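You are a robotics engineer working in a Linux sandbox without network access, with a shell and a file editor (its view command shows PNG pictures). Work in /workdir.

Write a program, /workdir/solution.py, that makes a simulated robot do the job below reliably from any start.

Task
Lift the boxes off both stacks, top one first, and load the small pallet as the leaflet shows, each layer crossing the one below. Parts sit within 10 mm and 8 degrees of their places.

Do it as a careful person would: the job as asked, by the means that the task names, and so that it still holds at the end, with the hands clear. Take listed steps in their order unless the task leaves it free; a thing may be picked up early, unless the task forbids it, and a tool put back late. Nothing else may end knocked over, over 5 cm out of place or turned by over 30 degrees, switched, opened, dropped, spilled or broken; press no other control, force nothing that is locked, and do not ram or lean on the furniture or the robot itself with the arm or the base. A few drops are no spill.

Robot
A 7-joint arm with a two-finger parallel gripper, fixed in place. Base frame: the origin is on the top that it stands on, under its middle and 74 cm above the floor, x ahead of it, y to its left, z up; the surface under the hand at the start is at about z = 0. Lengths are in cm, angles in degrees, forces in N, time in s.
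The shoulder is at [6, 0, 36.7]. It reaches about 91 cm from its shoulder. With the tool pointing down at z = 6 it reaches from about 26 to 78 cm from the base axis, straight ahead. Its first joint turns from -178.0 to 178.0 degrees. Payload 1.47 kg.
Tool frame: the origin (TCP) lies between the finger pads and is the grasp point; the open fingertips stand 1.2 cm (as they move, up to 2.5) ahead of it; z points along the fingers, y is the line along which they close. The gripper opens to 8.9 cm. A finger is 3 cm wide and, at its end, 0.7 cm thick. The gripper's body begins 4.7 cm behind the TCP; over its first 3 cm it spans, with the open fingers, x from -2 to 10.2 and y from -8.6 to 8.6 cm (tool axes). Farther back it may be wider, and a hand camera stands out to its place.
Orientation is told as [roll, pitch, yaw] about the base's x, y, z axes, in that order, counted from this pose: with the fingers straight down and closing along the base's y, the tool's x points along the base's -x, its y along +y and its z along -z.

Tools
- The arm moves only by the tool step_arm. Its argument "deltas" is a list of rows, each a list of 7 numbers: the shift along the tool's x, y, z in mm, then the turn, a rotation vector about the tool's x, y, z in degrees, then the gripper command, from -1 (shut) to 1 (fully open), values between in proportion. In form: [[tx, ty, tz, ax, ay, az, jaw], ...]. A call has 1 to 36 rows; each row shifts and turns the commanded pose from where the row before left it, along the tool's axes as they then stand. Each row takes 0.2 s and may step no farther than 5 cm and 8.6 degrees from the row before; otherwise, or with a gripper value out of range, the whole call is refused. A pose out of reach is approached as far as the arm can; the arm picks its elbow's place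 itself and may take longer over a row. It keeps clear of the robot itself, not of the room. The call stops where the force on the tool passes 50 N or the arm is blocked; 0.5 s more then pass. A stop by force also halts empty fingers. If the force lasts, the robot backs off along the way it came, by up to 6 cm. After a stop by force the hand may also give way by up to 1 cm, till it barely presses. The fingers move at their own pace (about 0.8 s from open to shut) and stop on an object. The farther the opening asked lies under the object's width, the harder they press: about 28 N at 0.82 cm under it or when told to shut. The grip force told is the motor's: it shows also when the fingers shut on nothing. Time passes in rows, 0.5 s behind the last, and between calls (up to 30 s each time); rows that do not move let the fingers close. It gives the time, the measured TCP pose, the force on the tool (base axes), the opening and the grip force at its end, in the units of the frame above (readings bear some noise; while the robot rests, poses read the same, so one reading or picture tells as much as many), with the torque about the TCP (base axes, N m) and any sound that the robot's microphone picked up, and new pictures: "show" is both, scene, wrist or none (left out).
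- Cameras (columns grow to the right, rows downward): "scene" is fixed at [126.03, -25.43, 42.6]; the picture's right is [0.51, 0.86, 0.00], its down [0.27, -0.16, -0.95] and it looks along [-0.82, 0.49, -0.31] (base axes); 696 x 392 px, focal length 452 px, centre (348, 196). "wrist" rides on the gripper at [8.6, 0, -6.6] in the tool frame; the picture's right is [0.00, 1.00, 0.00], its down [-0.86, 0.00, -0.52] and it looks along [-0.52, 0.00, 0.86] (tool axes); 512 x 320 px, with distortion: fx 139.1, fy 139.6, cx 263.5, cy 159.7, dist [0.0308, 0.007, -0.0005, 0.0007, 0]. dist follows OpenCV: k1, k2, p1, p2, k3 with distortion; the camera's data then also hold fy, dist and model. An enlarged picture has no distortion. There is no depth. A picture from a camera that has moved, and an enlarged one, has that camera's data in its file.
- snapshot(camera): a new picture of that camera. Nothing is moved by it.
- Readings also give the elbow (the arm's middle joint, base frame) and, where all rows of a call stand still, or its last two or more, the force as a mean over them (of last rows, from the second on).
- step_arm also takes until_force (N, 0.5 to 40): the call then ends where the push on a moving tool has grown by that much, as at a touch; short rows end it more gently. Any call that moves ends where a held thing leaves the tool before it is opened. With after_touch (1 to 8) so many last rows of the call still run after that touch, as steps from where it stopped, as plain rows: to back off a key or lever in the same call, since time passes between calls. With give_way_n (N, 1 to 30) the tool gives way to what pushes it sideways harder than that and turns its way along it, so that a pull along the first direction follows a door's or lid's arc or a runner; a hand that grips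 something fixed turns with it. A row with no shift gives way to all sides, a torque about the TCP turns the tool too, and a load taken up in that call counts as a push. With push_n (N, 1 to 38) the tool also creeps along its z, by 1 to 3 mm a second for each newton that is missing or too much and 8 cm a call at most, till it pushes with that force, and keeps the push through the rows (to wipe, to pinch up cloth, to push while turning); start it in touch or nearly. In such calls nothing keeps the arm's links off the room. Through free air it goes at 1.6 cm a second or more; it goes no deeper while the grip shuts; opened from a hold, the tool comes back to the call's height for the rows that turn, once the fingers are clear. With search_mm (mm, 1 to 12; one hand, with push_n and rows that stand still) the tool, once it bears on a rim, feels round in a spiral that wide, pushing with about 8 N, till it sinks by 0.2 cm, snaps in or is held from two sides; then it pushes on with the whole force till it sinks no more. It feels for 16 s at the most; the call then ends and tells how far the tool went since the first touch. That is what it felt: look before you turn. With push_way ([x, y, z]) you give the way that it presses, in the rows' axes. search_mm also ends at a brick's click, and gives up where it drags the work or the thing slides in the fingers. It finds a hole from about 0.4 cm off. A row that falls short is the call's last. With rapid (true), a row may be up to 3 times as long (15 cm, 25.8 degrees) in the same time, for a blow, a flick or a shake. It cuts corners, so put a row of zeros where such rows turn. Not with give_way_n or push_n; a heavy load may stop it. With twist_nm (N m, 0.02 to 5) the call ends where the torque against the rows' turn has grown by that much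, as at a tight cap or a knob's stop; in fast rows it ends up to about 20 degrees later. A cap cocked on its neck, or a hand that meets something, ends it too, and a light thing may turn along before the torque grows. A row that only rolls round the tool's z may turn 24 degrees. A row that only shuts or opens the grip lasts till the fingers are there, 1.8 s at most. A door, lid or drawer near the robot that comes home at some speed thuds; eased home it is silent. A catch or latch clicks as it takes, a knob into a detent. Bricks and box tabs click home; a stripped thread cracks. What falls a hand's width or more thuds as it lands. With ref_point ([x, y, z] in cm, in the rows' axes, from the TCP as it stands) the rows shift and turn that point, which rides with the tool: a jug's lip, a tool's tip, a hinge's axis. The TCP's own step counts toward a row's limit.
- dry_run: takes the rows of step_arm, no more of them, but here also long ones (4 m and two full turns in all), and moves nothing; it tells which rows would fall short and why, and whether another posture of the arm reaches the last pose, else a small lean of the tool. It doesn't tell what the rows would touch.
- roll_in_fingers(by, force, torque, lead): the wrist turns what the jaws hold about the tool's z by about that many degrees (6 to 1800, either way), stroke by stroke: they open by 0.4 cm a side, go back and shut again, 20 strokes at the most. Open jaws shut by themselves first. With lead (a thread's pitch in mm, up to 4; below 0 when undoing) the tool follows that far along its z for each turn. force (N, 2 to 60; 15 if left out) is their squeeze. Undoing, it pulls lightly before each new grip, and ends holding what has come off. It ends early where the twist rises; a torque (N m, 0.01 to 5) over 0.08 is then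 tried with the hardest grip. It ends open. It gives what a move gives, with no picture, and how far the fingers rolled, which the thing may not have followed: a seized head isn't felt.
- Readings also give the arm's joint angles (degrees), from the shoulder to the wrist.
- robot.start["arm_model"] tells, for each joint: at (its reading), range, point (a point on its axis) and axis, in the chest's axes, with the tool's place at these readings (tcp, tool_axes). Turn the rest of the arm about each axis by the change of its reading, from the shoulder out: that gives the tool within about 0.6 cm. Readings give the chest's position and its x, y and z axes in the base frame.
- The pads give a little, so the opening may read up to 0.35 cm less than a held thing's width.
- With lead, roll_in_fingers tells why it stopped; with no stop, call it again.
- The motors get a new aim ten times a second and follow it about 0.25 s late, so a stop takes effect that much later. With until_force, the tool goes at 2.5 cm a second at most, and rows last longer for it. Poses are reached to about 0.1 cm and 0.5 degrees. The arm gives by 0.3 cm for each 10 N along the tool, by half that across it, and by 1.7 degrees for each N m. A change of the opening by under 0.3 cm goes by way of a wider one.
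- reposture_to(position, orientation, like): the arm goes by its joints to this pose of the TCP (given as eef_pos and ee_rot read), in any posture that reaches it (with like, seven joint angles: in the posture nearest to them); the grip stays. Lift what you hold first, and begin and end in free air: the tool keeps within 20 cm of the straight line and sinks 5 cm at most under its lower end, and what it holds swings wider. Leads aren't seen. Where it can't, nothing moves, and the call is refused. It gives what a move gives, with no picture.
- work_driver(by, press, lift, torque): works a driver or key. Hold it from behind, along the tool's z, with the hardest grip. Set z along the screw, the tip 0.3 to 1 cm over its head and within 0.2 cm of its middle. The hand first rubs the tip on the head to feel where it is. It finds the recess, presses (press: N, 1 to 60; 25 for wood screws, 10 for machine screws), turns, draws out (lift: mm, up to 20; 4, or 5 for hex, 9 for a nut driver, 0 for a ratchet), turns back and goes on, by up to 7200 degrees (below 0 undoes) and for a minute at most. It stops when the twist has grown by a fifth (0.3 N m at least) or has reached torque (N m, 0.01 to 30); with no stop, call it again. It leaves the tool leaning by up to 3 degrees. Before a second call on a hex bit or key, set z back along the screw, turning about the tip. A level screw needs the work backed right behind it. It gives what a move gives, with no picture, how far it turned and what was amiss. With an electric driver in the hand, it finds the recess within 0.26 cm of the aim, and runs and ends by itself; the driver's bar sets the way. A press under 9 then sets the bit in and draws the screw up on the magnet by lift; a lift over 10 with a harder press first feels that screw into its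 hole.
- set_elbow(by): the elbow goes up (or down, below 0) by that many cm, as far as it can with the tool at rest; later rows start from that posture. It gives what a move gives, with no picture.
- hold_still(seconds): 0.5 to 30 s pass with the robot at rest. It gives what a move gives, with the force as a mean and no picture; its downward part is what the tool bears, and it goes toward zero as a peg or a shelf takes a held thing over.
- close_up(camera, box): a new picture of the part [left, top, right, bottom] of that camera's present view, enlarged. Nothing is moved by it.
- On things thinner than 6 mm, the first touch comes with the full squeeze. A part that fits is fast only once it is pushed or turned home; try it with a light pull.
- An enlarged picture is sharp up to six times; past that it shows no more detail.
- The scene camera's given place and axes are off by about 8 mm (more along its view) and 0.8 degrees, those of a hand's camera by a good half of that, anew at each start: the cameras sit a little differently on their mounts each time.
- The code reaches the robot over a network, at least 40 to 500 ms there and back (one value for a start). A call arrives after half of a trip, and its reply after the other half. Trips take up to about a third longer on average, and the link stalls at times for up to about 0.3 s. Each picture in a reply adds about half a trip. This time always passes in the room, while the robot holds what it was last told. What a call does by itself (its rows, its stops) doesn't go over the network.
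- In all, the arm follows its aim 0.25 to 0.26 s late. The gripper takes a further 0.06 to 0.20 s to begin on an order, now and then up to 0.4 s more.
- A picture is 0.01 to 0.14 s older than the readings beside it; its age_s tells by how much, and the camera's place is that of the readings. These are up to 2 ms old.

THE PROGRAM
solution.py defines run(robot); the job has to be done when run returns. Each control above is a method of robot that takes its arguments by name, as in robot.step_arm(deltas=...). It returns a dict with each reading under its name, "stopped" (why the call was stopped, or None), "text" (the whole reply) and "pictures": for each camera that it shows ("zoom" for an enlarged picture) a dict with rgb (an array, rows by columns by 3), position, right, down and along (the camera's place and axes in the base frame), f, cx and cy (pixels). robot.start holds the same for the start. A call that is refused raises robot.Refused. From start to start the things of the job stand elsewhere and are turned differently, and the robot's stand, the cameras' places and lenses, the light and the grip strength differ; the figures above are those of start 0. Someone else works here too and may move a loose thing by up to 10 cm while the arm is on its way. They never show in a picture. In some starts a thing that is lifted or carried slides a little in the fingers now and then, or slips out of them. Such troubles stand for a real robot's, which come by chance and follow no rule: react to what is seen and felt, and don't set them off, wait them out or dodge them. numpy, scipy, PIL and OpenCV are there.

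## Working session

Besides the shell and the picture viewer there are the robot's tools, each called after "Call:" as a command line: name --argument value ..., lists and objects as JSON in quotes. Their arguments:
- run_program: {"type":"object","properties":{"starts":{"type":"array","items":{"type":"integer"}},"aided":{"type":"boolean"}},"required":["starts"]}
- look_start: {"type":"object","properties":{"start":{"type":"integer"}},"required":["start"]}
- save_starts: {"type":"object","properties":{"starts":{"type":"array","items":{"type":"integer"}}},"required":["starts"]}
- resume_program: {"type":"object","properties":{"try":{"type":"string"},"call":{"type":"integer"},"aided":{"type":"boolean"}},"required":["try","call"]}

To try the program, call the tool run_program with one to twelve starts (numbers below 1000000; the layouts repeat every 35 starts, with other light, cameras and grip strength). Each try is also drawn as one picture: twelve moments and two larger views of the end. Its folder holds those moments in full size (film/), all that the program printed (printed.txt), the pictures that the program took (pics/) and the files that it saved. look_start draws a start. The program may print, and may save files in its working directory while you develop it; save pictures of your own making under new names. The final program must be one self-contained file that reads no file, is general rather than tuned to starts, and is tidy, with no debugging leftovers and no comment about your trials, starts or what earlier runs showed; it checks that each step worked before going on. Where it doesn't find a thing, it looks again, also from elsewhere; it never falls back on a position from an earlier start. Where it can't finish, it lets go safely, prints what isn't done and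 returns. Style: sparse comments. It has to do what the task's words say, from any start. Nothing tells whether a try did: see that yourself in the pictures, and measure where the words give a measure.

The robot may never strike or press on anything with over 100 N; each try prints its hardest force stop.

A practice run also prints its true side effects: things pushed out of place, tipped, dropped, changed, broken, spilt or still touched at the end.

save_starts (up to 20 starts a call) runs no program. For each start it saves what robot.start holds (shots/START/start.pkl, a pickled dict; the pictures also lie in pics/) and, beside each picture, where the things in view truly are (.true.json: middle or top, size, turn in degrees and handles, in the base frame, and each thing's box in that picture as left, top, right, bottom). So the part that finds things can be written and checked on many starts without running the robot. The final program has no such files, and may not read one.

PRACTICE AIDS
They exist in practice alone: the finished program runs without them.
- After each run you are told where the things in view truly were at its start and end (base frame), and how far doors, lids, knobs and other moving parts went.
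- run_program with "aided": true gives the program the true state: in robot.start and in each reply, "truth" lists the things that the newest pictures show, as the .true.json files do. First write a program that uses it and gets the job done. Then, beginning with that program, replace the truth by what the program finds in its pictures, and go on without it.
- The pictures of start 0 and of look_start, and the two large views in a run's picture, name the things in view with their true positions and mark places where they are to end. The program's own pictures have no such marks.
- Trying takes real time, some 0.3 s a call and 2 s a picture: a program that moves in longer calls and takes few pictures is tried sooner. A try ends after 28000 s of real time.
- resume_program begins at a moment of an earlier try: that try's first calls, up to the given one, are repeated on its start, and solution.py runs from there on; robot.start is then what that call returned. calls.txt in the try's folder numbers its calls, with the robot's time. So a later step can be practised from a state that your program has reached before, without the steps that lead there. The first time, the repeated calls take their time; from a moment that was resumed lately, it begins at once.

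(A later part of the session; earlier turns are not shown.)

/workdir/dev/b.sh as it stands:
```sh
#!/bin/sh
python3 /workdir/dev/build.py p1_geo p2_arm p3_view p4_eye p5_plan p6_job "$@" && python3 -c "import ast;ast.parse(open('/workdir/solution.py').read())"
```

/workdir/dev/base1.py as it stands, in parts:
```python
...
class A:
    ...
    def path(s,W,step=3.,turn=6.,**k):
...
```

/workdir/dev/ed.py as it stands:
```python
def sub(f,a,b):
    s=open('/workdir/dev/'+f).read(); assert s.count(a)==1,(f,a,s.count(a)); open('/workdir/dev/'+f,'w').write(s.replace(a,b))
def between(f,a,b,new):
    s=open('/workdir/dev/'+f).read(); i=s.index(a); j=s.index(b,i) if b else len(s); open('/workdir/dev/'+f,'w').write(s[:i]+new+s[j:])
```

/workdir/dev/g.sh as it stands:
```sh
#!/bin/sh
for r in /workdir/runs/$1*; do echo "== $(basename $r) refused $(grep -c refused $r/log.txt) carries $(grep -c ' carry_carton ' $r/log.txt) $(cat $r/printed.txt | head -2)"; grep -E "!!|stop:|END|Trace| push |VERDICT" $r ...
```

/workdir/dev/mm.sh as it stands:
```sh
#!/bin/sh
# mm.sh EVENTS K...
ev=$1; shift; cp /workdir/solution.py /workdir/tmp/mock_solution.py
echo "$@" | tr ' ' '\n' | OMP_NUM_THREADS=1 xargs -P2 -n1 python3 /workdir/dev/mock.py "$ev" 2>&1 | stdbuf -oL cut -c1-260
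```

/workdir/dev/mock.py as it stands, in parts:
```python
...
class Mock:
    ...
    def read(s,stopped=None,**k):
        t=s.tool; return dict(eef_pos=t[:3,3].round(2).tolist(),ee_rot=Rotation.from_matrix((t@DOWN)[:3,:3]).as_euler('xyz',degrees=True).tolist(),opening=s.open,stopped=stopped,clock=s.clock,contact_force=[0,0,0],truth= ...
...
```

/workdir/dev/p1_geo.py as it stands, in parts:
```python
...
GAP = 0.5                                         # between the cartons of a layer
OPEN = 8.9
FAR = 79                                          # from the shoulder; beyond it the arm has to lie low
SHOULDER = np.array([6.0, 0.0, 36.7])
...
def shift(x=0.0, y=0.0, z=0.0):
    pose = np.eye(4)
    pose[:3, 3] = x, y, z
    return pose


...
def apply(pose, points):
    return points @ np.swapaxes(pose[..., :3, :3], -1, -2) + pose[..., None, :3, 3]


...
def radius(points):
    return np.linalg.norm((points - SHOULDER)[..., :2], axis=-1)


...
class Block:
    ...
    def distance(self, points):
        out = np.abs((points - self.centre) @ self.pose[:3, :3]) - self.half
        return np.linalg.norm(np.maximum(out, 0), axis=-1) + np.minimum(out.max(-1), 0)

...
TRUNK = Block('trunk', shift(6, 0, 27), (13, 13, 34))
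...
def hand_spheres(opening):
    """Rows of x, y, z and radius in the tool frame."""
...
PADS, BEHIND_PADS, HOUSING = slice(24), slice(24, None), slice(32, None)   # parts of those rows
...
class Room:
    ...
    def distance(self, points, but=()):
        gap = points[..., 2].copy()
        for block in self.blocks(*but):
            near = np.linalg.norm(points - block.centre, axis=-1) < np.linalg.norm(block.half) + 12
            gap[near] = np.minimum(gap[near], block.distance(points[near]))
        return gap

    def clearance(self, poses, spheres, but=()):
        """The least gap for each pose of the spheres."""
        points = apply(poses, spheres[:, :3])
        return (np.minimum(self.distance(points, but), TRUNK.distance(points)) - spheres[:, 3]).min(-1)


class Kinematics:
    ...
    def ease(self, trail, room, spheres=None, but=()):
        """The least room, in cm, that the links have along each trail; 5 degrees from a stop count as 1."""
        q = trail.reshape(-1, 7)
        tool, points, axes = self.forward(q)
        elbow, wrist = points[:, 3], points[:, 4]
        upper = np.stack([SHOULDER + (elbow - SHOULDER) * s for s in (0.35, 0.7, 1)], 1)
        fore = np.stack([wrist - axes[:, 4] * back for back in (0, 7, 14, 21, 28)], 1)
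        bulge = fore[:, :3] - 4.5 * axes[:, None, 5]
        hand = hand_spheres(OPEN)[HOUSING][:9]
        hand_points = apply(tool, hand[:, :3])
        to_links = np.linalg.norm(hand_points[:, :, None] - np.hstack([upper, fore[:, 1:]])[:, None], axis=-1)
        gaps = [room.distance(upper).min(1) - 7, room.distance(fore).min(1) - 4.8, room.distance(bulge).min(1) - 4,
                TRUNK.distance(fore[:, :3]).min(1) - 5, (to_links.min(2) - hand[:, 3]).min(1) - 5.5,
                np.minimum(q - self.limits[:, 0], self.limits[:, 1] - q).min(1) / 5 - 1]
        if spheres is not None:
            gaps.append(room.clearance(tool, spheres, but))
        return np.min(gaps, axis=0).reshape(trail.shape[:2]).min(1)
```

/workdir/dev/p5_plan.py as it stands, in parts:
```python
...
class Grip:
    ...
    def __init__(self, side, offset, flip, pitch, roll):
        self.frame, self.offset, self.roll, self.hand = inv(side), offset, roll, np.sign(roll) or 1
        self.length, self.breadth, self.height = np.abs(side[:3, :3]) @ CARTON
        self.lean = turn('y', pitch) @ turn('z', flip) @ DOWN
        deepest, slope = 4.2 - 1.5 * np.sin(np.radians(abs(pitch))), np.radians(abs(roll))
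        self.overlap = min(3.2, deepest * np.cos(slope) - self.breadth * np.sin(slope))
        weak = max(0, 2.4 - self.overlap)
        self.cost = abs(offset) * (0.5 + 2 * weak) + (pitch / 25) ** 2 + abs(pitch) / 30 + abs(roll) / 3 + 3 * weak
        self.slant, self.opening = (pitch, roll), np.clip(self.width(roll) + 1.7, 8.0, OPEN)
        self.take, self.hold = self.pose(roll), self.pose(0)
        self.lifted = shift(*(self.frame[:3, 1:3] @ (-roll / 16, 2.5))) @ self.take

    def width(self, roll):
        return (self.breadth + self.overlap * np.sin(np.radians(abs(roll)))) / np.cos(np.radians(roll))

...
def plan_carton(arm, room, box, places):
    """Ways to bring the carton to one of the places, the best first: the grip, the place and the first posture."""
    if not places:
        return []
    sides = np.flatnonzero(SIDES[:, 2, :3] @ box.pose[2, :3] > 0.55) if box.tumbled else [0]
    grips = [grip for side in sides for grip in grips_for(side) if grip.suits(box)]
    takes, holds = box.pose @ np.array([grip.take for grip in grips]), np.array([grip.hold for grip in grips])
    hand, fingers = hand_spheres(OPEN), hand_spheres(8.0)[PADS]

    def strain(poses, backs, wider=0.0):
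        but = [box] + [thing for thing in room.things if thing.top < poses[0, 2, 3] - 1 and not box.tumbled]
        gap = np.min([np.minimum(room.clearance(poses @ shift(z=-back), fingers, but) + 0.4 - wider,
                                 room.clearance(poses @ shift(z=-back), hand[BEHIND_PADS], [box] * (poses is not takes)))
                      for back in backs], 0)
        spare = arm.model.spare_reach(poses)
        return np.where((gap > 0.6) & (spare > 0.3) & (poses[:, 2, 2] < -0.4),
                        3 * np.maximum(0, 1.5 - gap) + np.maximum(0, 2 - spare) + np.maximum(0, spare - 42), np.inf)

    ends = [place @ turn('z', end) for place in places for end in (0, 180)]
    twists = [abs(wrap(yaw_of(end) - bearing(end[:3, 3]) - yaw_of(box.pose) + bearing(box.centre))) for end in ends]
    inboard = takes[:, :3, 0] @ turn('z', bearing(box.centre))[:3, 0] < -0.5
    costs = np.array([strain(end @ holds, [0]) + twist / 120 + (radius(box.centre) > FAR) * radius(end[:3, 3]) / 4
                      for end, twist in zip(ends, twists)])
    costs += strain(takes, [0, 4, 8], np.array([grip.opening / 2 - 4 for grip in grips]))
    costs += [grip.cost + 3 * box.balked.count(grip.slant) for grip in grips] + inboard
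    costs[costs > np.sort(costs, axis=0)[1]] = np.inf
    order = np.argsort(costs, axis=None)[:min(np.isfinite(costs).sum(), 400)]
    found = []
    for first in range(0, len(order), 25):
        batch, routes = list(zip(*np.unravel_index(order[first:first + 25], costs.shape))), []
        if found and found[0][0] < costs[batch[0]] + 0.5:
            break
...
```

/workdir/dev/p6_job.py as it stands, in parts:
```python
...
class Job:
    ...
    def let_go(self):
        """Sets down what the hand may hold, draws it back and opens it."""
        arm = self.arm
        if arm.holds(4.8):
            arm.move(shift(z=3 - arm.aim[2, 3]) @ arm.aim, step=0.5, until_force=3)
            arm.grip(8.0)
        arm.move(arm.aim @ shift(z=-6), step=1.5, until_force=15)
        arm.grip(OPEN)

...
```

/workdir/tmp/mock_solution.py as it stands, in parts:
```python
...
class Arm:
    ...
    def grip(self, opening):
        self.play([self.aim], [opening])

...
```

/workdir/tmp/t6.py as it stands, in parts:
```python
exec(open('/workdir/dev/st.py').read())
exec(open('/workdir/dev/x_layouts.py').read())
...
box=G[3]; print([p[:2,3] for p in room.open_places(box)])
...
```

```bash
cd /workdir/dev; cat > /workdir/tmp/e1.py <<'EOF'
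import sys; sys.path.insert(0,'/workdir/dev')
from ed import *
sub('p1_geo.py','''        points = apply(poses, spheres[:, :3])
        return (np.minimum(self.distance(points, but), TRUNK.distance(points)) - spheres[:, 3]).min(-1)''','''        points = apply(poses, spheres[..., :3])
        return (np.minimum(self.distance(points, but), TRUNK.distance(points)) - spheres[..., 3]).min(-1)''')
sub('p5_plan.py','''    hand, fingers = hand_spheres(OPEN), hand_spheres(8.0)[PADS]

    def strain(poses, backs, wider=0.0):''','''    hand = hand_spheres(OPEN)

    def strain(poses, backs, pads):''')
sub('p5_plan.py','room.clearance(poses @ shift(z=-back), fingers, but) + 0.4 - wider,','room.clearance(poses @ shift(z=-back), pads, but) + 0.4,')
sub('p5_plan.py','''    costs = np.array([strain(end @ holds, [0]) + twist / 120 + (radius(box.centre) > FAR) * radius(end[:3, 3]) / 4
                      for end, twist in zip(ends, twists)])
    costs += strain(takes, [0, 4, 8], np.array([grip.opening / 2 - 4 for grip in grips]))''','''    costs = np.array([strain(end @ holds, [0], hand_spheres(RELEASE)[PADS]) + twist / 120
                      + (radius(box.centre) > FAR) * radius(end[:3, 3]) / 4 for end, twist in zip(ends, twists)])
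    costs += strain(takes, [0, 4, 8], np.array([grip.pads for grip in grips]))''')
sub('p5_plan.py','''np.clip(self.width(roll) + 1.7, 8.0, OPEN)
''','''np.clip(self.width(roll) + 1.7, RELEASE, OPEN)
        self.pads = hand_spheres(self.opening)[PADS]
''')
sub('p1_geo.py','''OPEN = 8.9
''','''OPEN, RELEASE = 8.9, 8.0                          # openings: the widest, and the one that lets a carton go
''')
s=open('/workdir/dev/p6_job.py').read().replace('arm.grip(8.0)','arm.grip(RELEASE)'); open('/workdir/dev/p6_job.py','w').write(s)
EOF
python3 /workdir/tmp/e1.py; cat >> /workdir/tmp/t6.py <<'EOF'
for g,t,s in zip(grips,takes,sp):
    if g.offset==0 and g.slant[0]==0 and g.slant[1]<=0: print(g.slant,round(g.opening,2),round(g.overlap,2),room.clearance(t[None],g.pads,[box]),room.clearance(t[None],hand_spheres(8.0)[PADS],[box]))
EOF
OMP_NUM_THREADS=1 python3 /workdir/tmp/t6.py | tail -19; cat /workdir/tmp/all.txt
```

```text
table 3.491538363329079
75 [((0, -32), 0), ((0, -32), 0), ((0, -32), 0)]
[((0, -32), 0, np.float64(0.8)), ((0, -32), 0, np.float64(0.8)), ((0, -32), 1.8, np.float64(0.9)), ((0, -32), 1.8, np.float64(0.9)), ((0, -32), -1.8, np.float64(0.8)), ((0, -32), -1.8, np.float64(0.8)), ((0, -32), 3, np.float64(0.9)), ((0, -32), 3, np.float64(0.9)), ((0, -32), -3, np.float64(0.7)), ((0, -32), -3, np.float64(0.7))]
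(0, 0) 8.0 3.2 [2.22] [2.22]
(0, -8) 8.0 3.2 [1.11] [1.11]
(0, -14) 8.15 2.72 [0.78] [0.75]
(0, -19) 8.36 2.15 [0.69] [0.63]
(0, -23) 8.5 1.68 [0.61] [0.54]
(0, -26) 8.57 1.32 [0.54] [0.48]
(0, -29) 8.63 0.96 [0.47] [0.42]
(0, -32) 8.67 0.59 [0.4] [0.37]
(0, 0) 8.0 3.2 [2.22] [2.22]
(0, -8) 8.0 3.2 [1.11] [1.11]
(0, -14) 8.15 2.72 [0.78] [0.75]
(0, -19) 8.36 2.15 [0.69] [0.63]
(0, -23) 8.5 1.68 [0.61] [0.54]
(0, -26) 8.57 1.32 [0.54] [0.48]
(0, -29) 8.63 0.96 [0.47] [0.42]
(0, -32) 8.67 0.59 [0.4] [0.37]
0 74s worst 0.44 troubles 0 push 1 []
1 74s worst 0.45 troubles 0 push 0 []
```

```bash
cd /workdir/dev; pkill -f mm.sh; pkill xargs; pkill -f mock.py; sh b.sh x_dev; timeout 300 ./mm.sh "{}" 29 28; grep -E "carry_carton (b|w|g)|TROUBLE|VERDICT|push|load_layer" ../tmp/m29/log.txt | grep -v "<" | cut -c1-170 | tail -8; nohup ./mm.sh "{}" 2 3 4 5 6 7 8 9 10 11 12 13 14 15 16 17 18 19 20 21 22 23 24 25 26 27 30 31 32 33 34 0 1 > /workdir/tmp/all.txt 2>&1 &
```

```text
29 85s worst 0.44 troubles 0 push 0 []
28 87s worst 0.44 troubles 0 push 1 []
236 carry_carton white [20.29 22.98  7.2 ] o3 R0 p-0 -> [58.75  8.95] q [ 35 -27  28 160  17  46 -39]
261 load_layer 
264 carry_carton green [72.48 14.11  2.4 ] o0 R0 p-0 -> [48.95 18.75] q [12 49  0 62  0 68 21]
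286 carry_carton green [87.18 14.01  2.4 ] o0 R-32 p-0 -> [45.25  8.95] q [ -4  46  20  76 -24  30 -76]
310 carry_carton green [45.25  8.22 20.1 ] o0 R0 p-0 -> [45.25  8.95] q [ 12 -11   0 134   0  58 -78]
330 carry_carton green [29.6  22.48  2.4 ] o0 R0 p-0 -> [55.05  5.25] q [ 44 -24   0 151   0  53 -42]
354 carry_carton green [20.29 22.98  2.4 ] o3 R0 p-0 -> [58.75 15.05] q [ 61 -30   0 156   0  55 -26]
385 VERDICT pallet [-0.  0.] w 0.44/0 | b 0.19/0 0.33/0 0.17/0 0.18/0 | w 0.21/0 0.18/0 0.40/0 0.17/0 | g 0.14/0 0.16/0 0.17/0 0.17/0
```

Call:
run_program --starts '[175,176,178,179,180,190,191,197,199,204]' --aided true

```text
start 175: the program ran to its end; ended at 543 s after 309 calls; force stops 0; side effects: none; picture: runs/026_start175/film.png
truly, at the start (base frame, cm): wide flat box middle [27.3, 15.8, 16.9], turned 35.0 degrees; brown gearbox box middle [23.4, 13.3, 12.0], turned 124.0 degrees; brown gearbox box middle [31.2, 18.4, 12.0], turned 123.0 degrees; brown gearbox box middle [68.8, 12.8, 12.0], turned -101.0 degrees; brown gearbox box middle [82.6, 10.6, 12.0], turned -98.0 degrees; white coupling box middle [23.2, 13.3, 7.2], turned 124.0 degrees; white coupling box middle [31.1, 18.6, 7.2], turned 124.0 degrees; white coupling box middle [68.9, 12.5, 7.2], turned -101.0 degrees; white coupling box middle [82.6, 10.8, 7.2], turned -99.0 degrees; green filter box middle [23.3, 13.2, 2.4], turned 123.0 degrees; green filter box middle [31.4, 18.4, 2.4], turned 123.0 degrees; green filter box middle [68.8, 12.5, 2.4], turned -100.0 degrees; green filter box middle [82.7, 11.0, 2.4], turned -97.0 degrees
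truly, at the end (base frame, cm): wide flat box middle [52.0, 11.8, 5.6], turned 0.0 degrees; brown gearbox box middle [54.8, 5.2, 10.4], turned -180.0 degrees; brown gearbox box middle [48.9, 18.8, 10.4], turned -180.0 degrees; brown gearbox box middle [45.2, 9.1, 10.4], turned -90.0 degrees; brown gearbox box middle [58.7, 15.1, 10.4], turned -90.0 degrees; white coupling box middle [48.8, 5.2, 15.2], turned 0.0 degrees; white coupling box middle [55.1, 18.8, 15.2], turned 180.0 degrees; white coupling box middle [58.7, 8.8, 15.2], turned -90.0 degrees; white coupling box middle [45.3, 15.3, 15.2], turned -90.0 degrees; green filter box middle [55.3, 5.3, 20.0], turned 0.0 degrees; green filter box middle [48.9, 18.8, 20.0], turned 180.0 degrees; green filter box middle [45.2, 9.0, 20.0], turned -90.0 degrees; green filter box middle [58.6, 14.9, 20.0], turned -90.0 degrees; small pallet middle [52.0, 11.8, 1.6], turned 0.0 degrees

start 176: the program ran to its end; ended at 741 s after 443 calls; force stops 0; side effects: none; picture: runs/026_start176/film.png
truly, at the start (base frame, cm): wide flat box middle [7.4, -38.3, 16.9], turned -3.0 degrees; brown gearbox box middle [2.8, -37.9, 12.0], turned 86.0 degrees; brown gearbox box middle [12.1, -38.6, 12.0], turned 85.0 degrees; brown gearbox box middle [56.1, -22.4, 12.0], turned -43.0 degrees; brown gearbox box middle [53.5, -40.5, 12.0], turned -61.0 degrees; white coupling box middle [2.7, -37.7, 7.2], turned 86.0 degrees; white coupling box middle [12.1, -38.4, 7.2], turned 86.0 degrees; white coupling box middle [56.4, -22.5, 7.2], turned -43.0 degrees; white coupling box middle [53.3, -40.4, 7.2], turned -62.0 degrees; green filter box middle [2.7, -37.9, 2.4], turned 85.0 degrees; green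 filter box middle [12.2, -38.8, 2.4], turned 85.0 degrees; green filter box middle [56.3, -22.6, 2.4], turned -43.0 degrees; green filter box middle [53.3, -40.2, 2.4], turned -60.0 degrees; pallet load leaflet middle [53.1, 3.2, 13.3], turned 4.0 degrees; small pallet middle [32.0, -28.0, 1.6], turned 0.0 degrees
truly, at the end (base frame, cm): wide flat box middle [32.1, -28.0, 5.6], turned 90.0 degrees; brown gearbox box middle [35.2, -34.7, 10.4], turned 180.0 degrees; brown gearbox box middle [25.3, -31.3, 10.4], turned 90.0 degrees; brown gearbox box middle [38.7, -24.9, 10.4], turned -90.0 degrees; brown gearbox box middle [28.9, -21.2, 10.4], turned 0.0 degrees; white coupling box middle [29.0, -34.7, 15.2], turned 180.0 degrees; white coupling box middle [25.3, -24.9, 15.2], turned 90.0 degrees; white coupling box middle [38.8, -30.9, 15.2], turned -90.0 degrees; white coupling box middle [35.2, -21.1, 15.2], turned 0.0 degrees; green filter box middle [35.1, -34.7, 20.0], turned 0.0 degrees; green filter box middle [25.2, -31.0, 20.0], turned 90.0 degrees; green filter box middle [29.1, -21.2, 20.0], turned 0.0 degrees; green filter box middle [38.7, -24.9, 20.0], turned -90.0 degrees; small pallet middle [31.9, -28.1, 1.6], turned 0.0 degrees

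start 178: the program ran to its end; ended at 669 s after 352 calls; force stops 0; side effects: none; picture: runs/026_start178/film.png
truly, at the start (base frame, cm): wide flat box middle [5.7, -30.8, 16.9], turned 17.0 degrees; brown gearbox box middle [1.2, -32.0, 12.0], turned 106.0 degrees; brown gearbox box middle [10.1, -29.5, 12.0], turned 105.0 degrees; brown gearbox box middle [52.1, -29.4, 12.0], turned -35.0 degrees; brown gearbox box middle [68.0, -23.6, 12.0], turned 97.0 degrees; white coupling box middle [1.0, -31.9, 7.2], turned 106.0 degrees; white coupling box middle [10.1, -29.3, 7.2], turned 106.0 degrees; white coupling box middle [52.4, -29.5, 7.2], turned -35.0 degrees; white coupling box middle [68.1, -23.7, 7.2], turned 96.0 degrees; green filter box middle [1.1, -32.0, 2.4], turned 105.0 degrees; green filter box middle [10.4, -29.6, 2.4], turned 105.0 degrees; green filter box middle [52.3, -29.5, 2.4], turned -35.0 degrees; green filter box middle [68.0, -24.0, 2.4], turned 98.0 degrees; small pallet middle [32.0, -28.0, 1.6], turned 0.0 degrees
truly, at the end (base frame, cm): wide flat box middle [32.1, -27.8, 5.6], turned 89.0 degrees; brown gearbox box middle [29.0, -21.2, 10.4], turned 180.0 degrees; brown gearbox box middle [35.4, -34.6, 10.4], turned -180.0 degrees; brown gearbox box middle [25.3, -31.0, 10.4], turned -90.0 degrees; brown gearbox box middle [38.7, -25.0, 10.4], turned 90.0 degrees; white coupling box middle [25.3, -24.9, 15.2], turned 90.0 degrees; white coupling box middle [29.1, -34.7, 15.2], turned 180.0 degrees; white coupling box middle [35.1, -21.2, 15.2], turned 0.0 degrees; white coupling box middle [38.8, -31.1, 15.2], turned 90.0 degrees; green filter box middle [28.9, -21.1, 20.0], turned -180.0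 degrees; green filter box middle [35.1, -34.7, 20.0], turned 180.0 degrees; green filter box middle [25.3, -30.9, 20.0], turned -90.0 degrees; green filter box middle [38.8, -24.9, 20.0], turned 90.0 degrees; small pallet middle [32.0, -28.2, 1.6], turned 0.0 degrees

start 179: the program ran to its end; ended at 493 s after 301 calls; force stops 0; side effects: none; picture: runs/026_start179/film.png
truly, at the start (base frame, cm): wide flat box middle [27.9, -23.1, 16.9], turned 67.0 degrees; brown gearbox box middle [25.9, -27.3, 12.0], turned 156.0 degrees; brown gearbox box middle [29.8, -18.8, 12.0], turned 155.0 degrees; brown gearbox box middle [54.7, 23.6, 12.0], turned -178.0 degrees; brown gearbox box middle [68.2, 33.7, 12.0], turned 116.0 degrees; white coupling box middle [25.7, -27.3, 7.2], turned 156.0 degrees; white coupling box middle [29.6, -18.7, 7.2], turned 156.0 degrees; white coupling box middle [54.5, 23.4, 7.2], turned -178.0 degrees; white coupling box middle [68.3, 33.6, 7.2], turned 115.0 degrees; green filter box middle [25.9, -27.4, 2.4], turned 155.0 degrees; green filter box middle [30.0, -18.7, 2.4], turned 155.0 degrees; green filter box middle [54.4, 23.5, 2.4], turned -178.0 degrees; green filter box middle [68.3, 33.4, 2.4], turned 117.0 degrees
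truly, at the end (base frame, cm): wide flat box middle [42.5, 2.8, 5.6], turned 135.0 degrees; brown gearbox box middle [49.3, 0.1, 10.4], turned -135.0 degrees; brown gearbox box middle [35.5, 5.2, 10.4], turned -135.0 degrees; brown gearbox box middle [39.8, -4.0, 10.4], turned 135.0 degrees; brown gearbox box middle [45.1, 9.9, 10.4], turned 135.0 degrees; white coupling box middle [49.4, 5.5, 15.2], turned 135.0 degrees; white coupling box middle [35.6, 0.2, 15.2], turned 135.0 degrees; white coupling box middle [39.8, 9.7, 15.2], turned -135.0 degrees; white coupling box middle [45.2, -4.0, 15.2], turned 45.0 degrees; green filter box middle [49.4, 0.0, 20.0], turned -135.0 degrees; green filter box middle [35.5, 5.4, 20.0], turned -135.0 degrees; green filter box middle [39.9, -4.0, 20.0], turned 135.0 degrees; green filter box middle [45.1, 9.8, 20.0], turned 135.0 degrees; small pallet middle [42.5, 2.8, 1.6], turned 45.0 degrees

start 180: the program ran to its end; ended at 636 s after 353 calls; force stops 0; side effects: none; picture: runs/026_start180/film.png
truly, at the start (base frame, cm): wide flat box middle [25.2, -18.8, 16.9], turned 67.0 degrees; brown gearbox box middle [23.3, -23.0, 12.0], turned 157.0 degrees; brown gearbox box middle [27.1, -14.5, 12.0], turned 155.0 degrees; brown gearbox box middle [52.1, 23.5, 12.0], turned 75.0 degrees; brown gearbox box middle [66.6, 14.7, 12.0], turned 85.0 degrees; white coupling box middle [23.1, -23.1, 7.2], turned 157.0 degrees; white coupling box middle [26.9, -14.4, 7.2], turned 156.0 degrees; white coupling box middle [52.1, 23.8, 7.2], turned 75.0 degrees; white coupling box middle [66.6, 14.6, 7.2], turned 85.0 degrees; green filter box middle [23.3, -23.1, 2.4], turned 156.0 degrees; green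 filter box middle [27.3, -14.4, 2.4], turned 155.0 degrees; green filter box middle [52.2, 23.8, 2.4], turned 75.0 degrees; green filter box middle [66.5, 14.3, 2.4], turned 86.0 degrees; pallet load leaflet middle [36.4, 44.1, 13.3], turned 42.0 degrees; small pallet middle [42.4, 2.8, 1.6], turned 45.0 degrees
truly, at the end (base frame, cm): wide flat box middle [42.1, 3.0, 5.6], turned 135.0 degrees; brown gearbox box middle [39.8, -4.0, 10.4], turned -45.0 degrees; brown gearbox box middle [35.8, 5.5, 10.4], turned -135.0 degrees; brown gearbox box middle [49.5, 0.3, 10.4], turned 45.0 degrees; brown gearbox box middle [45.1, 9.8, 10.4], turned 135.0 degrees; white coupling box middle [39.8, 9.5, 15.2], turned -135.0 degrees; white coupling box middle [45.2, -4.0, 15.2], turned 45.0 degrees; white coupling box middle [49.2, 5.6, 15.2], turned 135.0 degrees; green filter box middle [39.7, -4.0, 20.0], turned -45.0 degrees; green filter box middle [35.2, 5.4, 20.0], turned -135.0 degrees; green filter box middle [49.6, 0.4, 20.0], turned 45.0 degrees; green filter box middle [44.9, 9.8, 20.0], turned 135.0 degrees; small pallet middle [42.5, 2.8, 1.6], turned 45.0 degrees

start 190: the simulator could not run this start; take another

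start 191: the program ran to its end; ended at 574 s after 294 calls; force stops 0; side effects: none; picture: runs/026_start191/film.png
truly, at the start (base frame, cm): wide flat box middle [31.0, 15.7, 16.9], turned 101.0 degrees; brown gearbox box middle [31.8, 11.1, 12.0], turned -169.0 degrees; brown gearbox box middle [30.2, 20.3, 12.0], turned -170.0 degrees; brown gearbox box middle [14.8, 55.8, 12.0], turned -31.0 degrees; brown gearbox box middle [29.8, 73.8, 12.0], turned -34.0 degrees; white coupling box middle [31.7, 11.0, 7.2], turned -169.0 degrees; white coupling box middle [29.9, 20.3, 7.2], turned -169.0 degrees; white coupling box middle [15.1, 55.8, 7.2], turned -32.0 degrees; white coupling box middle [29.6, 73.8, 7.2], turned -35.0 degrees; green filter box middle [31.8, 11.0, 2.4], turned -170.0 degrees; green filter box middle [30.3, 20.5, 2.4], turned -171.0 degrees; green filter box middle [15.1, 55.7, 2.4], turned -31.0 degrees; green filter box middle [29.5, 74.0, 2.4], turned -33.0 degrees
truly, at the end (base frame, cm): wide flat box middle [22.6, 37.1, 5.6], turned 180.0 degrees; brown gearbox box middle [16.2, 34.0, 10.4], turned -90.0 degrees; brown gearbox box middle [26.1, 30.3, 10.4], turned -180.0 degrees; brown gearbox box middle [29.8, 40.2, 10.4], turned -90.0 degrees; brown gearbox box middle [19.6, 43.7, 10.4], turned 0.0 degrees; white coupling box middle [20.0, 30.4, 15.2], turned 180.0 degrees; white coupling box middle [16.2, 40.1, 15.2], turned -90.0 degrees; white coupling box middle [26.0, 43.8, 15.2], turned 0.0 degrees; white coupling box middle [29.7, 34.0, 15.2], turned -90.0 degrees; green filter box middle [29.7, 40.1, 20.0], turned 90.0 degrees; green filter box middle [26.2, 30.2, 20.0], turned 180.0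 degrees; green filter box middle [16.3, 34.0, 20.0], turned -90.0 degrees; green filter box middle [19.8, 43.8, 20.0], turned 0.0 degrees; small pallet middle [23.1, 37.0, 1.6], turned 90.0 degrees

start 197: the program ran to its end; ended at 510 s after 298 calls; force stops 0; side effects: none; picture: runs/026_start197/film.png
truly, at the start (base frame, cm): wide flat box middle [27.1, 19.7, 16.9], turned -35.0 degrees; brown gearbox box middle [72.0, 9.5, 12.0], turned -107.0 degrees; brown gearbox box middle [86.1, 15.8, 12.0], turned -96.0 degrees; white coupling box middle [23.4, 22.7, 7.2], turned 55.0 degrees; white coupling box middle [31.1, 17.2, 7.2], turned 55.0 degrees; white coupling box middle [72.0, 9.2, 7.2], turned -107.0 degrees; white coupling box middle [86.0, 15.9, 7.2], turned -97.0 degrees; green filter box middle [23.3, 22.5, 2.4], turned 54.0 degrees; green filter box middle [31.0, 16.8, 2.4], turned 53.0 degrees; green filter box middle [72.0, 9.2, 2.4], turned -107.0 degrees; green filter box middle [86.1, 16.1, 2.4], turned -95.0 degrees; small pallet middle [52.0, 12.0, 1.6], turned 0.0 degrees
truly, at the end (base frame, cm): wide flat box middle [52.1, 12.2, 5.6], turned -90.0 degrees; brown gearbox box middle [55.2, 5.2, 10.4], turned 0.0 degrees; brown gearbox box middle [49.2, 18.7, 10.4], turned 0.0 degrees; brown gearbox box middle [58.9, 15.1, 10.4], turned -90.0 degrees; brown gearbox box middle [45.5, 9.1, 10.4], turned -90.0 degrees; white coupling box middle [49.2, 5.2, 15.2], turned 0.0 degrees; white coupling box middle [58.9, 8.9, 15.2], turned -90.0 degrees; white coupling box middle [45.5, 15.2, 15.2], turned -90.0 degrees; green filter box middle [45.4, 9.0, 20.0], turned 90.0 degrees; green filter box middle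 [48.9, 18.7, 20.0], turned 0.0 degrees; green filter box middle [58.9, 15.1, 20.0], turned -90.0 degrees; green filter box middle [88.5, 15.4, 2.4], turned -69.0 degrees; small pallet middle [52.0, 11.8, 1.6], turned 0.0 degrees
Stopped: the hand has no way to get at a box. Not done: loading the green boxes.

start 199: the program ran to its end; ended at 599 s after 320 calls; force stops 0; side effects: none; picture: runs/026_start199/film.png
truly, at the start (base frame, cm): wide flat box middle [4.5, -39.6, 16.9], turned -15.0 degrees; brown gearbox box middle [0.0, -38.2, 12.0], turned 74.0 degrees; brown gearbox box middle [9.0, -40.8, 12.0], turned 73.0 degrees; brown gearbox box middle [45.6, -24.4, 12.0], turned -85.0 degrees; brown gearbox box middle [62.4, -34.3, 12.0], turned -70.0 degrees; white coupling box middle [0.0, -38.0, 7.2], turned 74.0 degrees; white coupling box middle [9.1, -40.7, 7.2], turned 74.0 degrees; white coupling box middle [45.7, -24.7, 7.2], turned -86.0 degrees; white coupling box middle [62.3, -34.2, 7.2], turned -70.0 degrees; green filter box middle [-0.1, -38.2, 2.4], turned 73.0 degrees; green filter box middle [9.1, -41.0, 2.4], turned 73.0 degrees; green filter box middle [45.6, -24.7, 2.4], turned -85.0 degrees; green filter box middle [62.3, -33.9, 2.4], turned -69.0 degrees
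truly, at the end (base frame, cm): wide flat box middle [26.8, -28.0, 5.6], turned 90.0 degrees; brown gearbox box middle [23.8, -21.4, 10.4], turned 180.0 degrees; brown gearbox box middle [20.2, -31.1, 10.4], turned 90.0 degrees; brown gearbox box middle [33.7, -25.0, 10.4], turned -90.0 degrees; brown gearbox box middle [29.8, -34.9, 10.4], turned 0.0 degrees; white coupling box middle [29.7, -21.4, 15.2], turned 180.0 degrees; white coupling box middle [23.8, -35.0, 15.2], turned 180.0 degrees; white coupling box middle [33.8, -31.1, 15.2], turned -90.0 degrees; white coupling box middle [20.3, -25.0, 15.2], turned -90.0 degrees; green filter box middle [30.0, -34.9, 20.0], turned 180.0 degrees; green filter box middle [20.2, -31.1, 20.0], turned 90.0 degrees; green filter box middle [33.7, -24.9, 20.0], turned -90.0 degrees; green filter box middle [23.8, -21.4, 20.0], turned 0.0 degrees; small pallet middle [27.0, -28.0, 1.6], turned 0.0 degrees

start 204: the program ran to its end; ended at 560 s after 323 calls; force stops 0; side effects: none; picture: runs/026_start204/film.png
truly, at the start (base frame, cm): wide flat box middle [25.0, 22.7, 16.9], turned -2.0 degrees; brown gearbox box middle [20.3, 23.0, 12.0], turned 87.0 degrees; brown gearbox box middle [29.7, 22.5, 12.0], turned 86.0 degrees; brown gearbox box middle [72.5, 14.0, 12.0], turned -9.0 degrees; brown gearbox box middle [87.2, 14.0, 12.0], turned 100.0 degrees; white coupling box middle [20.3, 23.2, 7.2], turned 87.0 degrees; white coupling box middle [29.7, 22.7, 7.2], turned 87.0 degrees; white coupling box middle [72.8, 14.1, 7.2], turned -10.0 degrees; white coupling box middle [87.3, 13.8, 7.2], turned 100.0 degrees; green filter box middle [20.3, 23.0, 2.4], turned 86.0 degrees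; green filter box middle [29.8, 22.3, 2.4], turned 86.0 degrees; green filter box middle [72.8, 14.1, 2.4], turned -9.0 degrees; green filter box middle [87.3, 13.6, 2.4], turned 101.0 degrees; small pallet middle [52.0, 12.0, 1.6], turned 0.0 degrees
truly, at the end (base frame, cm): wide flat box middle [52.1, 11.7, 5.6], turned 0.0 degrees; brown gearbox box middle [58.8, 15.2, 10.4], turned 91.0 degrees; brown gearbox box middle [55.3, 5.3, 10.4], turned 0.0 degrees; brown gearbox box middle [49.0, 18.7, 10.4], turned 0.0 degrees; brown gearbox box middle [45.3, 9.1, 10.4], turned 90.0 degrees; white coupling box middle [58.8, 9.1, 15.2], turned 89.0 degrees; white coupling box middle [45.4, 15.2, 15.2], turned 90.0 degrees; white coupling box middle [55.1, 18.8, 15.2], turned 0.0 degrees; white coupling box middle [49.0, 5.5, 15.2], turned -180.0 degrees; green filter box middle [49.1, 18.8, 20.0], turned 0.0 degrees; green filter box middle [58.9, 15.1, 20.0], turned 90.0 degrees; green filter box middle [55.2, 5.3, 20.0], turned 0.0 degrees; green filter box middle [45.3, 9.3, 20.0], turned 90.0 degrees; small pallet middle [52.0, 11.9, 1.6], turned 0.0 degrees
```

```bash
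cd /workdir/dev; cat /workdir/tmp/all.txt | awk '{printf "%s; ", $0} END {print ""}' | cut -c1-2500; sh g.sh 026 230 14; echo; grep -v "face<" ../runs/026_start197/log.txt | tail -22 | cut -c1-220
```

```text
Stopped: the wide box does not lie at its place. Not done: loading the wide, brown, white, green boxes.; 2 42s worst 38.02 troubles 10 push 0 []; 3 83s worst 0.22 troubles 0 push 1 []; 4 207s worst 0.20 troubles 0 push 1 []; 5 241s worst 0.21 troubles 0 push 0 []; 6 136s worst 0.34 troubles 0 push 0 []; 7 111s worst 0.56 troubles 0 push 3 []; 8 96s worst 0.21 troubles 0 push 1 []; 9 90s worst 0.25 troubles 0 push 0 []; 10 94s worst 0.26 troubles 0 push 0 []; 11 108s worst 0.38 troubles 0 push 0 []; 12 97s worst 0.25 troubles 0 push 1 []; 13 99s worst 0.21 troubles 0 push 0 []; 14 101s worst 0.25 troubles 0 push 0 []; 15 131s worst 0.36 troubles 0 push 1 []; 16 114s worst 0.39 troubles 0 push 0 []; 17 118s worst 0.33 troubles 0 push 0 []; 18 124s worst 0.45 troubles 0 push 1 []; 19 95s worst 0.51 troubles 0 push 1 []; 20 89s worst 0.28 troubles 0 push 0 []; 21 94s worst 0.22 troubles 0 push 0 []; 22 112s worst 0.43 troubles 0 push 0 []; 23 93s worst 0.41 troubles 0 push 0 []; 24 82s worst 0.33 troubles 0 push 0 []; 
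== 026_start175 refused 0 carries 13 
542 VERDICT pallet [-0.06  0.2 ] w 0.00/0 | b 0.41/0 0.29/0 0.13/0 0.38/0 | w 0.41/0 0.58/0 0.28/0 0.11/0 | g 0.41/0 0.22/0 0.40/0 0.18/0
542 END cpu 46 pics 80 []
== 026_start176 refused 19 carries 16 
120 push 
449       stop: stopped in row 9: the held thing left the tool; the commanded pose is  [56.54, -22.64, 21.73] goal [ 56.36 -22.45  25.96] F [0.6, -0.7, 1.7] o 0.0 
449 !! TROUBLE a move ended short (stopped in row 9: the held thing left the tool; the commanded pose is now the measured one) | arm.go(arm.at_height(take, take[2, 3] + height - box.centre[ [56.54, -22.64, 21.73] o 0.0 F [0.6, -0.
481       stop: stopped in row 7: the held thing left the tool; the commanded pose is  [53.58, -40.23, 15.75] goal [ 53.32 -40.04  25.96] F [0.1, -0.5, 1.9] o 0.0 
481 !! TROUBLE a move ended short (stopped in row 7: the held thing left the tool; the commanded pose is now the measured one) | arm.go(arm.at_height(take, take[2, 3] + height - box.centre[ [53.58, -40.23, 15.75] o 0.0 F [0.1, -0.
546       stop: stopped in row 9: the held thing left the tool; the commanded pose is  [58.81, -23.39, 20.01] goal [ 58.63 -23.3   30.76] F [0.8, -0.4, 3.9] o 0.01 
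546 !! TROUBLE a move ended short (stopped in row 9: the held thing left the tool; the commanded pose is now the measured one) | arm.go(arm.at_height(take, take[2, 3] + height - box.centre[ [58.81, -23.39, 20.01] o 0.01 F [0.8, -0
619       stop: stopped in row 13: the held thing left the tool; the commanded pose is [24.22, -34.95, 30.79] goal [ 33.26 -34.68  30.76] F [0.2, 0.7, -0.3] o 0.0 
619 !! TROUBLE a move ended short (stopped in row 13: the held thing left the tool; the commanded pose is now the measured one) | arm.go(raised(goal, height) @ hold) [24.22, -34.95, 30.79] o 0.0 F [0.2, 0.7, -0.3] 
740 VERDICT pallet [0.11 0.18] w 0.22/0 | b 0.29/0 0.28/0 0.38/0 0.33/0 | w 0.53/0 0.28/0 0.04/0 0.30/0 | g 0.30/0 0.08/0 0.28/0 0.33/0
740 END cpu 93 pics 109 []
== 026_start178 refused 12 carries 13 
440       stop: stopped in row 6: the force on the tool changed by as much as was aske [52.29, -29.48, 6.3] goal [ 52.32 -29.42   3.76] F [-1.0, 0.2, 0.9] o 7.97 
440 !! TROUBLE the hand met something on its way to a carton | raise Trouble('the hand met something on its way to a carton [52.29, -29.48, 6.3] o 7.97 F [-1.0, 0.2, 0.9] 
667 VERDICT pallet [0.02 0.29] w 0.41/1 | b 0.38/0 0.15/0 0.53/0 0.29/0 | w 0.41/0 0.38/0 0.13/0 0.18/0 | g 0.51/0 0.24/0 0.22/0 0.41/0
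667 END cpu 82 pics 89 []
== 026_start179 refused 0 carries 12 
492 VERDICT pallet [0.04 0.03] w 0.00/0 | b 0.33/0 0.10/0 0.10/0 0.35/0 | w 0.17/0 0.15/0 0.10/0 0.17/0 | g 0.25/0 0.05/0 0.24/0 0.25/0
492 END cpu 51 pics 76 []
== 026_start180 refused 3 carries 14 
499       stop: stopped in row 6: the force on the tool changed by as much as was aske [66.97, 12.46, 6.06] goal [66.42 12.52  3.76] F [-0.8, 0.4, 1.7] o 8.09 
499 !! TROUBLE the hand met something on its way to a carton | raise Trouble('the hand met something on its way to a carton [66.97, 12.46, 6.06] o 8.09 F [-0.8, 0.4, 1.7] 
635 VERDICT pallet [-0.01  0.02] w 0.45/0 | b 0.10/0 0.10/0 0.27/0 0.25/0 | w 0.10/0 10.16/90 0.10/0 0.19/0 | g 0.55/0 0.19/0 0.41/0 0.33/0
635 END cpu 76 pics 90 []
== 026_start191 refused 0 carries 12 
572 VERDICT pallet [-0.13 -0.  ] w 0.51/0 | b 0.29/0 0.11/0 0.29/0 0.58/0 | w 0.33/0 0.18/0 0.08/0 0.18/0 | g 0.19/0 0.25/0 0.18/0 0.41/0
572 END cpu 47 pics 76 []
== 026_start197 refused 0 carries 13 Stopped: the hand has no way to get at a box. Not done: loading the green boxes.
306       stop: stopped in row 10: the held thing left the tool; the commanded pose is [83.55, 10.65, 24.67] goal [83.17 10.51 35.12] F [0.1, 0.6, 2.0] o 0.02 
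306 !! TROUBLE a move ended short (stopped in row 10: the held thing left the tool; the commanded pose is now the measured one) | arm.go(arm.at_height(take, take[2, 3] + height - box.centre[ [83.55, 10.65, 24.67] o 0.02 F [0.1, 0.
362       stop: stopped in row 14: the held thing left the tool; the commanded pose is [86.58, 11.52, 34.87] goal [86.6  11.5  35.13] F [0.4, 0.5, 0.1] o 0.03 
362 !! TROUBLE a move ended short (stopped in row 14: the held thing left the tool; the commanded pose is now the measured one) | arm.go(arm.at_height(take, take[2, 3] + height - box.centre[ [86.58, 11.52, 34.87] o 0.03 F [0.4, 0.
499 !! TROUBLE the hand has no way to get at a box | raise Trouble('the hand has no way to get at a box') [45.33, 10.69, 29.51] o 8.03 F [0.1, 1.0, 0.2] 
509 VERDICT pallet [0.11 0.16] w 0.41/0 | b 0.30/0 0.26/0 0.28/0 0.47/0 | w 9.96/90 0.49/0 0.13/0 0.28/0 | g 0.33/0 0.13/0 10.26/90 0.47/0
509 END cpu 56 pics 76 ['green']
== 026_start199 refused 0 carries 12 
598 VERDICT pallet [-0.05 -0.17] w 0.20/0 | b 0.28/0 0.25/0 0.30/0 0.11/0 | w 0.23/0 0.11/0 0.47/0 0.25/0 | g 0.28/0 0.25/0 0.29/0 0.19/0
598 END cpu 90 pics 86 []
== 026_start204 refused 0 carries 13 
362       stop: stopped in row 7: the force on the tool changed by as much as was aske [72.84, 14.07, 5.59] goal [72.8  14.05  3.76] F [0.4, -0.9, 3.0] o 7.93 
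362 !! TROUBLE the hand met something on its way to a carton | raise Trouble('the hand met something on its way to a carton [72.84, 14.07, 5.59] o 7.93 F [0.4, -0.9, 3.0] 
559 VERDICT pallet [0.05 0.14] w 0.22/0 | b 0.19/0 0.15/0 0.38/0 0.41/1 | w 0.33/0 0.38/0 0.24/0 0.22/1 | g 0.28/0 0.33/0 0.28/0 0.39/0
559 END cpu 84 pics 89 []

407 load_layer 
411 carry_carton green [72.05  9.41  2.4 ] o0 R0 p-0 -> [58.86 15.02] q [  6  46   3  68  -2  66 -64]
412     confirm<carry_carton green pic [64] sup 0.88 moved [-0.31 -0.25  0.  ] [0. 0. 0.] | err 0.25 [ 0.2  -0.15  0.  ] yaw 0.7 tilt 0/0
436     confirm<carry_carton green pic [67] sup 0.80 moved [-0.09 -0.2   0.  ] [ 0.  0. -0.] | err 0.25 [ 0.16 -0.17  0.1 ] yaw 0.1 tilt 0/0
436     confirm<carry_carton green pic [67] sup 0.41 moved [ 1.57 -0.    0.  ] [ 0.  0. -0.] | err 4.60 [ 0.16 -4.6   0.1 ] yaw -0.1 tilt 0/0
436     confirm<carry_carton green pic [67] sup 0.53 moved [ 1.06 -0.    0.  ] [ 0.  0. -0.] | err 2.12 [ 0.16 -2.11  0.1 ] yaw 0.0 tilt 0/0
436     confirm<carry_carton green pic [67] sup 0.59 moved [-0.95 -0.    0.  ] [0. 0. 0.] | err 1.89 [0.16 1.88 0.1 ] yaw 0.2 tilt 0/0
436     confirm<carry_carton green pic [67] sup 0.42 moved [1.27 0.02 0.  ] [0. 0. 0.] | err 7.10 [0.13 7.1  0.1 ] yaw 0.4 tilt 0/0
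439 carry_carton green [31.08 16.92  2.4 ] o0 R0 p-0 -> [49.05 18.71] q [ 34 -29   0 155   0  54 -20]
441     confirm<carry_carton green pic [68] sup 0.98 moved [-0.26 -0.18  0.  ] [ 0.  0. -0.] | err 0.21 [ 0.07 -0.2   0.  ] yaw 0.6 tilt 0/0
467     confirm<carry_carton green pic [71] sup 0.96 moved [-0.17 -0.1   0.  ] [ 0.  0. -0.] | err 0.14 [-0.01 -0.09  0.1 ] yaw 0.0 tilt 0/0
470 carry_carton green [23.51 22.4   2.4 ] o1.8 R0 p-0 -> [45.37  8.9 ] q [ 51 -30   1 155   1  54  -4]
471     confirm<carry_carton green pic [72] sup 0.97 moved [-0.12  0.06  0.  ] [ 0.  0. -0.] | err 0.19 [ 0.09 -0.16  0.  ] yaw 0.4 tilt 0/0
499     confirm<carry_carton green pic [75] sup 0.78 moved [-0.04 -0.16  0.  ] [ 0.  0. -0.] | err 0.21 [ 0.13 -0.14  0.1 ] yaw -0.2 tilt 0/0
499     confirm<carry_carton green pic [75] sup 0.34 moved [1.11 0.   0.  ] [ 0.  0. -0.] | err 5.03 [ 0.11 -5.03  0.1 ] yaw -0.2 tilt 0/0
499     confirm<carry_carton green pic [75] sup 0.52 moved [1.4 0.  0. ] [0. 0. 0.] | err 1.75 [ 0.12 -1.74  0.1 ] yaw -0.2 tilt 0/0
499     confirm<carry_carton green pic [75] sup 0.74 moved [-0.14  0.    0.  ] [0. 0. 0.] | err 2.72 [0.14 2.72 0.1 ] yaw -0.1 tilt 0/0
499     confirm<carry_carton green pic [75] sup 0.72 moved [-0.06  0.11  0.  ] [0. 0. 2.] | err 5.21 [-3.46 -3.89  0.1 ] yaw -88.5 tilt 0/0
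499 !! TROUBLE the hand has no way to get at a box | raise Trouble('the hand has no way to get at a box') [45.33, 10.69, 29.51] o 8.03 F [0.1, 1.0, 0.2] 
499 let_go 
509 VERDICT pallet [0.11 0.16] w 0.41/0 | b 0.30/0 0.26/0 0.28/0 0.47/0 | w 9.96/90 0.49/0 0.13/0 0.28/0 | g 0.33/0 0.13/0 10.26/90 0.47/0
509 END cpu 56 pics 76 ['green'] mount [ 0.27 -0.31  0.  ] [-0.06  0.23 -0.19] cast [-0.05 -0.  ] [('leaflet', array([66.62, 45.1 , 13.3 ]), array([42. , 30.5,  0.4])), ('wall', array([51.72, 72.95,  0.  ]), array([240.,
```

```bash
cd /workdir/dev; for s in 178 180 204; do grep -v "face<" ../runs/026_start$s/log.txt | grep -B3 -A9 "met something" | grep -E "carry_carton g|hunt|TROUBLE" | cut -c1-170; echo; done; grep -v "face<" ../runs/026_start197/log.txt | sed -n '/^2[6-9][0-9] carry/,/^411/p' | grep -v "confirm<" | cut -c1-200; grep -v "confirm<" ../tmp/m2/log.txt | sed -n '6,26p' | cut -c1-200
```

```text
434 carry_carton green [ 52.03 -29.32   2.4 ] o0 R0 p-0 -> [ 25.28 -30.97] q [-32  22  -1 108   0  51   2]
436     confirm<carry_carton green pic [58] sup 0.99 moved [-0.29 -0.08  0.  ] [0. 0. 0.] | err 0.08 [0.02 0.08 0.  ] yaw -0.4 tilt 0/0
440 !! TROUBLE the hand met something on its way to a carton | raise Trouble('the hand met something on its way to a carton [52.29, -29.48, 6.3] o 7.97 F [-1.0, 0.2, 0.9]
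464     hunt green pic [61, 62, 63, 64, 65] span 26 score 0.80 [ 52.15 -19.98   2.45] up [0.   0.01 1.  ] err 0.14 [0.05 0.12 0.05] yaw 0.8 tilt 0/0
495     hunt green pic [66, 67, 68, 69, 70] span 4 score 0.81 [ 52.15 -19.96   2.5 ] up [-0.01 -0.01  1.  ] err 0.18 [0.05 0.14 0.1 ] yaw -0.5 tilt 1/0

492 carry_carton green [66.62 14.63  2.4 ] o-1.8 R0 p-0 -> [45.1   9.75] q [ 13  32  -1  83   1  65 106]
494     confirm<carry_carton green pic [70] sup 0.88 moved [-0.32  0.07  0.  ] [0. 0. 1.] | err 0.04 [0.03 0.02 0.  ] yaw 0.6 tilt 0/0
499 !! TROUBLE the hand met something on its way to a carton | raise Trouble('the hand met something on its way to a carton [66.97, 12.46, 6.06] o 8.09 F [-0.8, 0.4, 1.7]
523     hunt green pic [73, 74, 75, 76, 77] span 26 score 0.78 [71.95 12.61  2.46] up [0.01 0.   1.  ] err 0.08 [0.05 0.01 0.06] yaw 0.4 tilt 0/0
523     hunt green pic [73, 74, 75, 76, 77] span 4 score 0.78 [71.97 12.6   2.43] up [-0. -0.  1.] err 0.07 [ 0.07 -0.    0.03] yaw 0.5 tilt 0/0

356 carry_carton green [72.57 14.07  2.4 ] o0 R0 p-0 -> [48.99 18.78] q [11 50  2 62 -1 68 21]
357     confirm<carry_carton green pic [58] sup 0.99 moved [-0.23 -0.02  0.  ] [ 0.  0. -0.] | err 0.05 [-0.   -0.05  0.  ] yaw 0.2 tilt 0/0
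362 !! TROUBLE the hand met something on its way to a carton | raise Trouble('the hand met something on its way to a carton [72.84, 14.07, 5.59] o 7.93 F [0.4, -0.9, 3.0]
382     hunt green pic [61, 62, 63, 64, 65] span 26 score 0.78 [76.83  5.74  2.45] up [-0.  0.  1.] err 0.15 [0.13 0.04 0.05] yaw -0.1 tilt 0/0
411     hunt green pic [66, 67, 68, 69, 70] span 4 score 0.81 [76.84  5.73  2.44] up [ 0.   -0.01  1.  ] err 0.15 [0.14 0.03 0.04] yaw 0.4 tilt 0/0

261 carry_carton white [72.05  9.41  7.2 ] o0 R0 p-0 -> [58.87  8.92] q [  8  46   0  68   0  66 -66]
292 carry_carton green [86.1  15.64  2.4 ] o-4.5 R-23 p-15 -> [20.94 43.51] q [ 15  51 -16  70  35  39  77]
306       stop: stopped in row 10: the held thing left the tool; the commanded pose is [83.55, 10.65, 24.67] goal [83.17 10.51 35.12] F [0.1, 0.6, 2.0] o 0.02 
306 !! TROUBLE a move ended short (stopped in row 10: the held thing left the tool; the commanded pose is now the measured one) | arm.go(arm.at_height(take, take[2, 3] + height - box.centre[ [83.55, 1
306 let_go 
310 recover 
318 carry_carton white [31.08 16.92  7.2 ] o1.8 R0 p-0 -> [49.07  5.21] q [ 34 -19   1 156   1  43 -19]
348 carry_carton green [86.72 14.7   2.4 ] o-3 R-32 p-0 -> [25.2 41.8] q [ 17  49 -13  77  27  25  66]
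362       stop: stopped in row 14: the held thing left the tool; the commanded pose is [86.58, 11.52, 34.87] goal [86.6  11.5  35.13] F [0.4, 0.5, 0.1] o 0.03 
362 !! TROUBLE a move ended short (stopped in row 14: the held thing left the tool; the commanded pose is now the measured one) | arm.go(arm.at_height(take, take[2, 3] + height - box.centre[ [86.58, 1
362 let_go 
367 recover 
375 carry_carton white [23.51 22.4   7.2 ] o-3 R0 p15 -> [55.15 18.72] q [ 49 -15   3 150   0  60  -3]
402 inspect 
407 load_layer 
411 carry_carton green [72.05  9.41  2.4 ] o0 R0 p-0 -> [58.86 15.02] q [  6  46   3  68  -2  66 -64]
10     find_pallet<survey pallet pic [3] sup 0.99 moved [ 0.01 -0.05  0.  ] [ 0.  0. -0.] | err 0.05 [ 0.   -0.01 -0.05] yaw -0.0 tilt 0/0
15 map_table 
15     scan<find_leaflet leaflet pic [0, 1, 2, 3, 4, 5] sup 0.92 moved [ 0.77  0.06 -0.11] [-0.  1.  0.] | [ 30.7  -46.69  13.3 ]
15 find 
15     scan<find wide pic [0, 1, 2, 3, 4, 5] sup 0.94 moved [0.1  0.27 0.  ] [ 0.  0. -0.] | [ 74.74 -15.89  16.9 ]
20 find 
20     scan<find brown pic [0, 1, 2, 3, 4, 5, 6, 7] sup 0.97 moved [0.06 0.05 0.  ] [0. 0. 1.] | [28.93  0.46 12.  ]
20     scan<find brown pic [0, 1, 2, 3, 4, 5, 6, 7] sup 0.95 moved [0.13 0.02 0.  ] [ 0.  0. -1.] | [ 32.   -17.87  12.  ]
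30 load_wide 
30 carry_wide 
30 !! TROUBLE the arm has no way to get at a box |  [30.63, -24.86, 35.68] o 8.9 F [0, 0, 0] 
30 let_go 
33 recover 
38 carry_wide 
38 !! TROUBLE the arm has no way to get at a box |  [66.79, -19.51, 46.4] o 8.9 F [0, 0, 0] 
38 let_go 
40 recover 
45 carry_wide 
45 !! TROUBLE the arm has no way to get at a box |  [66.8, -19.51, 46.4] o 8.9 F [0, 0, 0] 
45 let_go 
48 recover 
```

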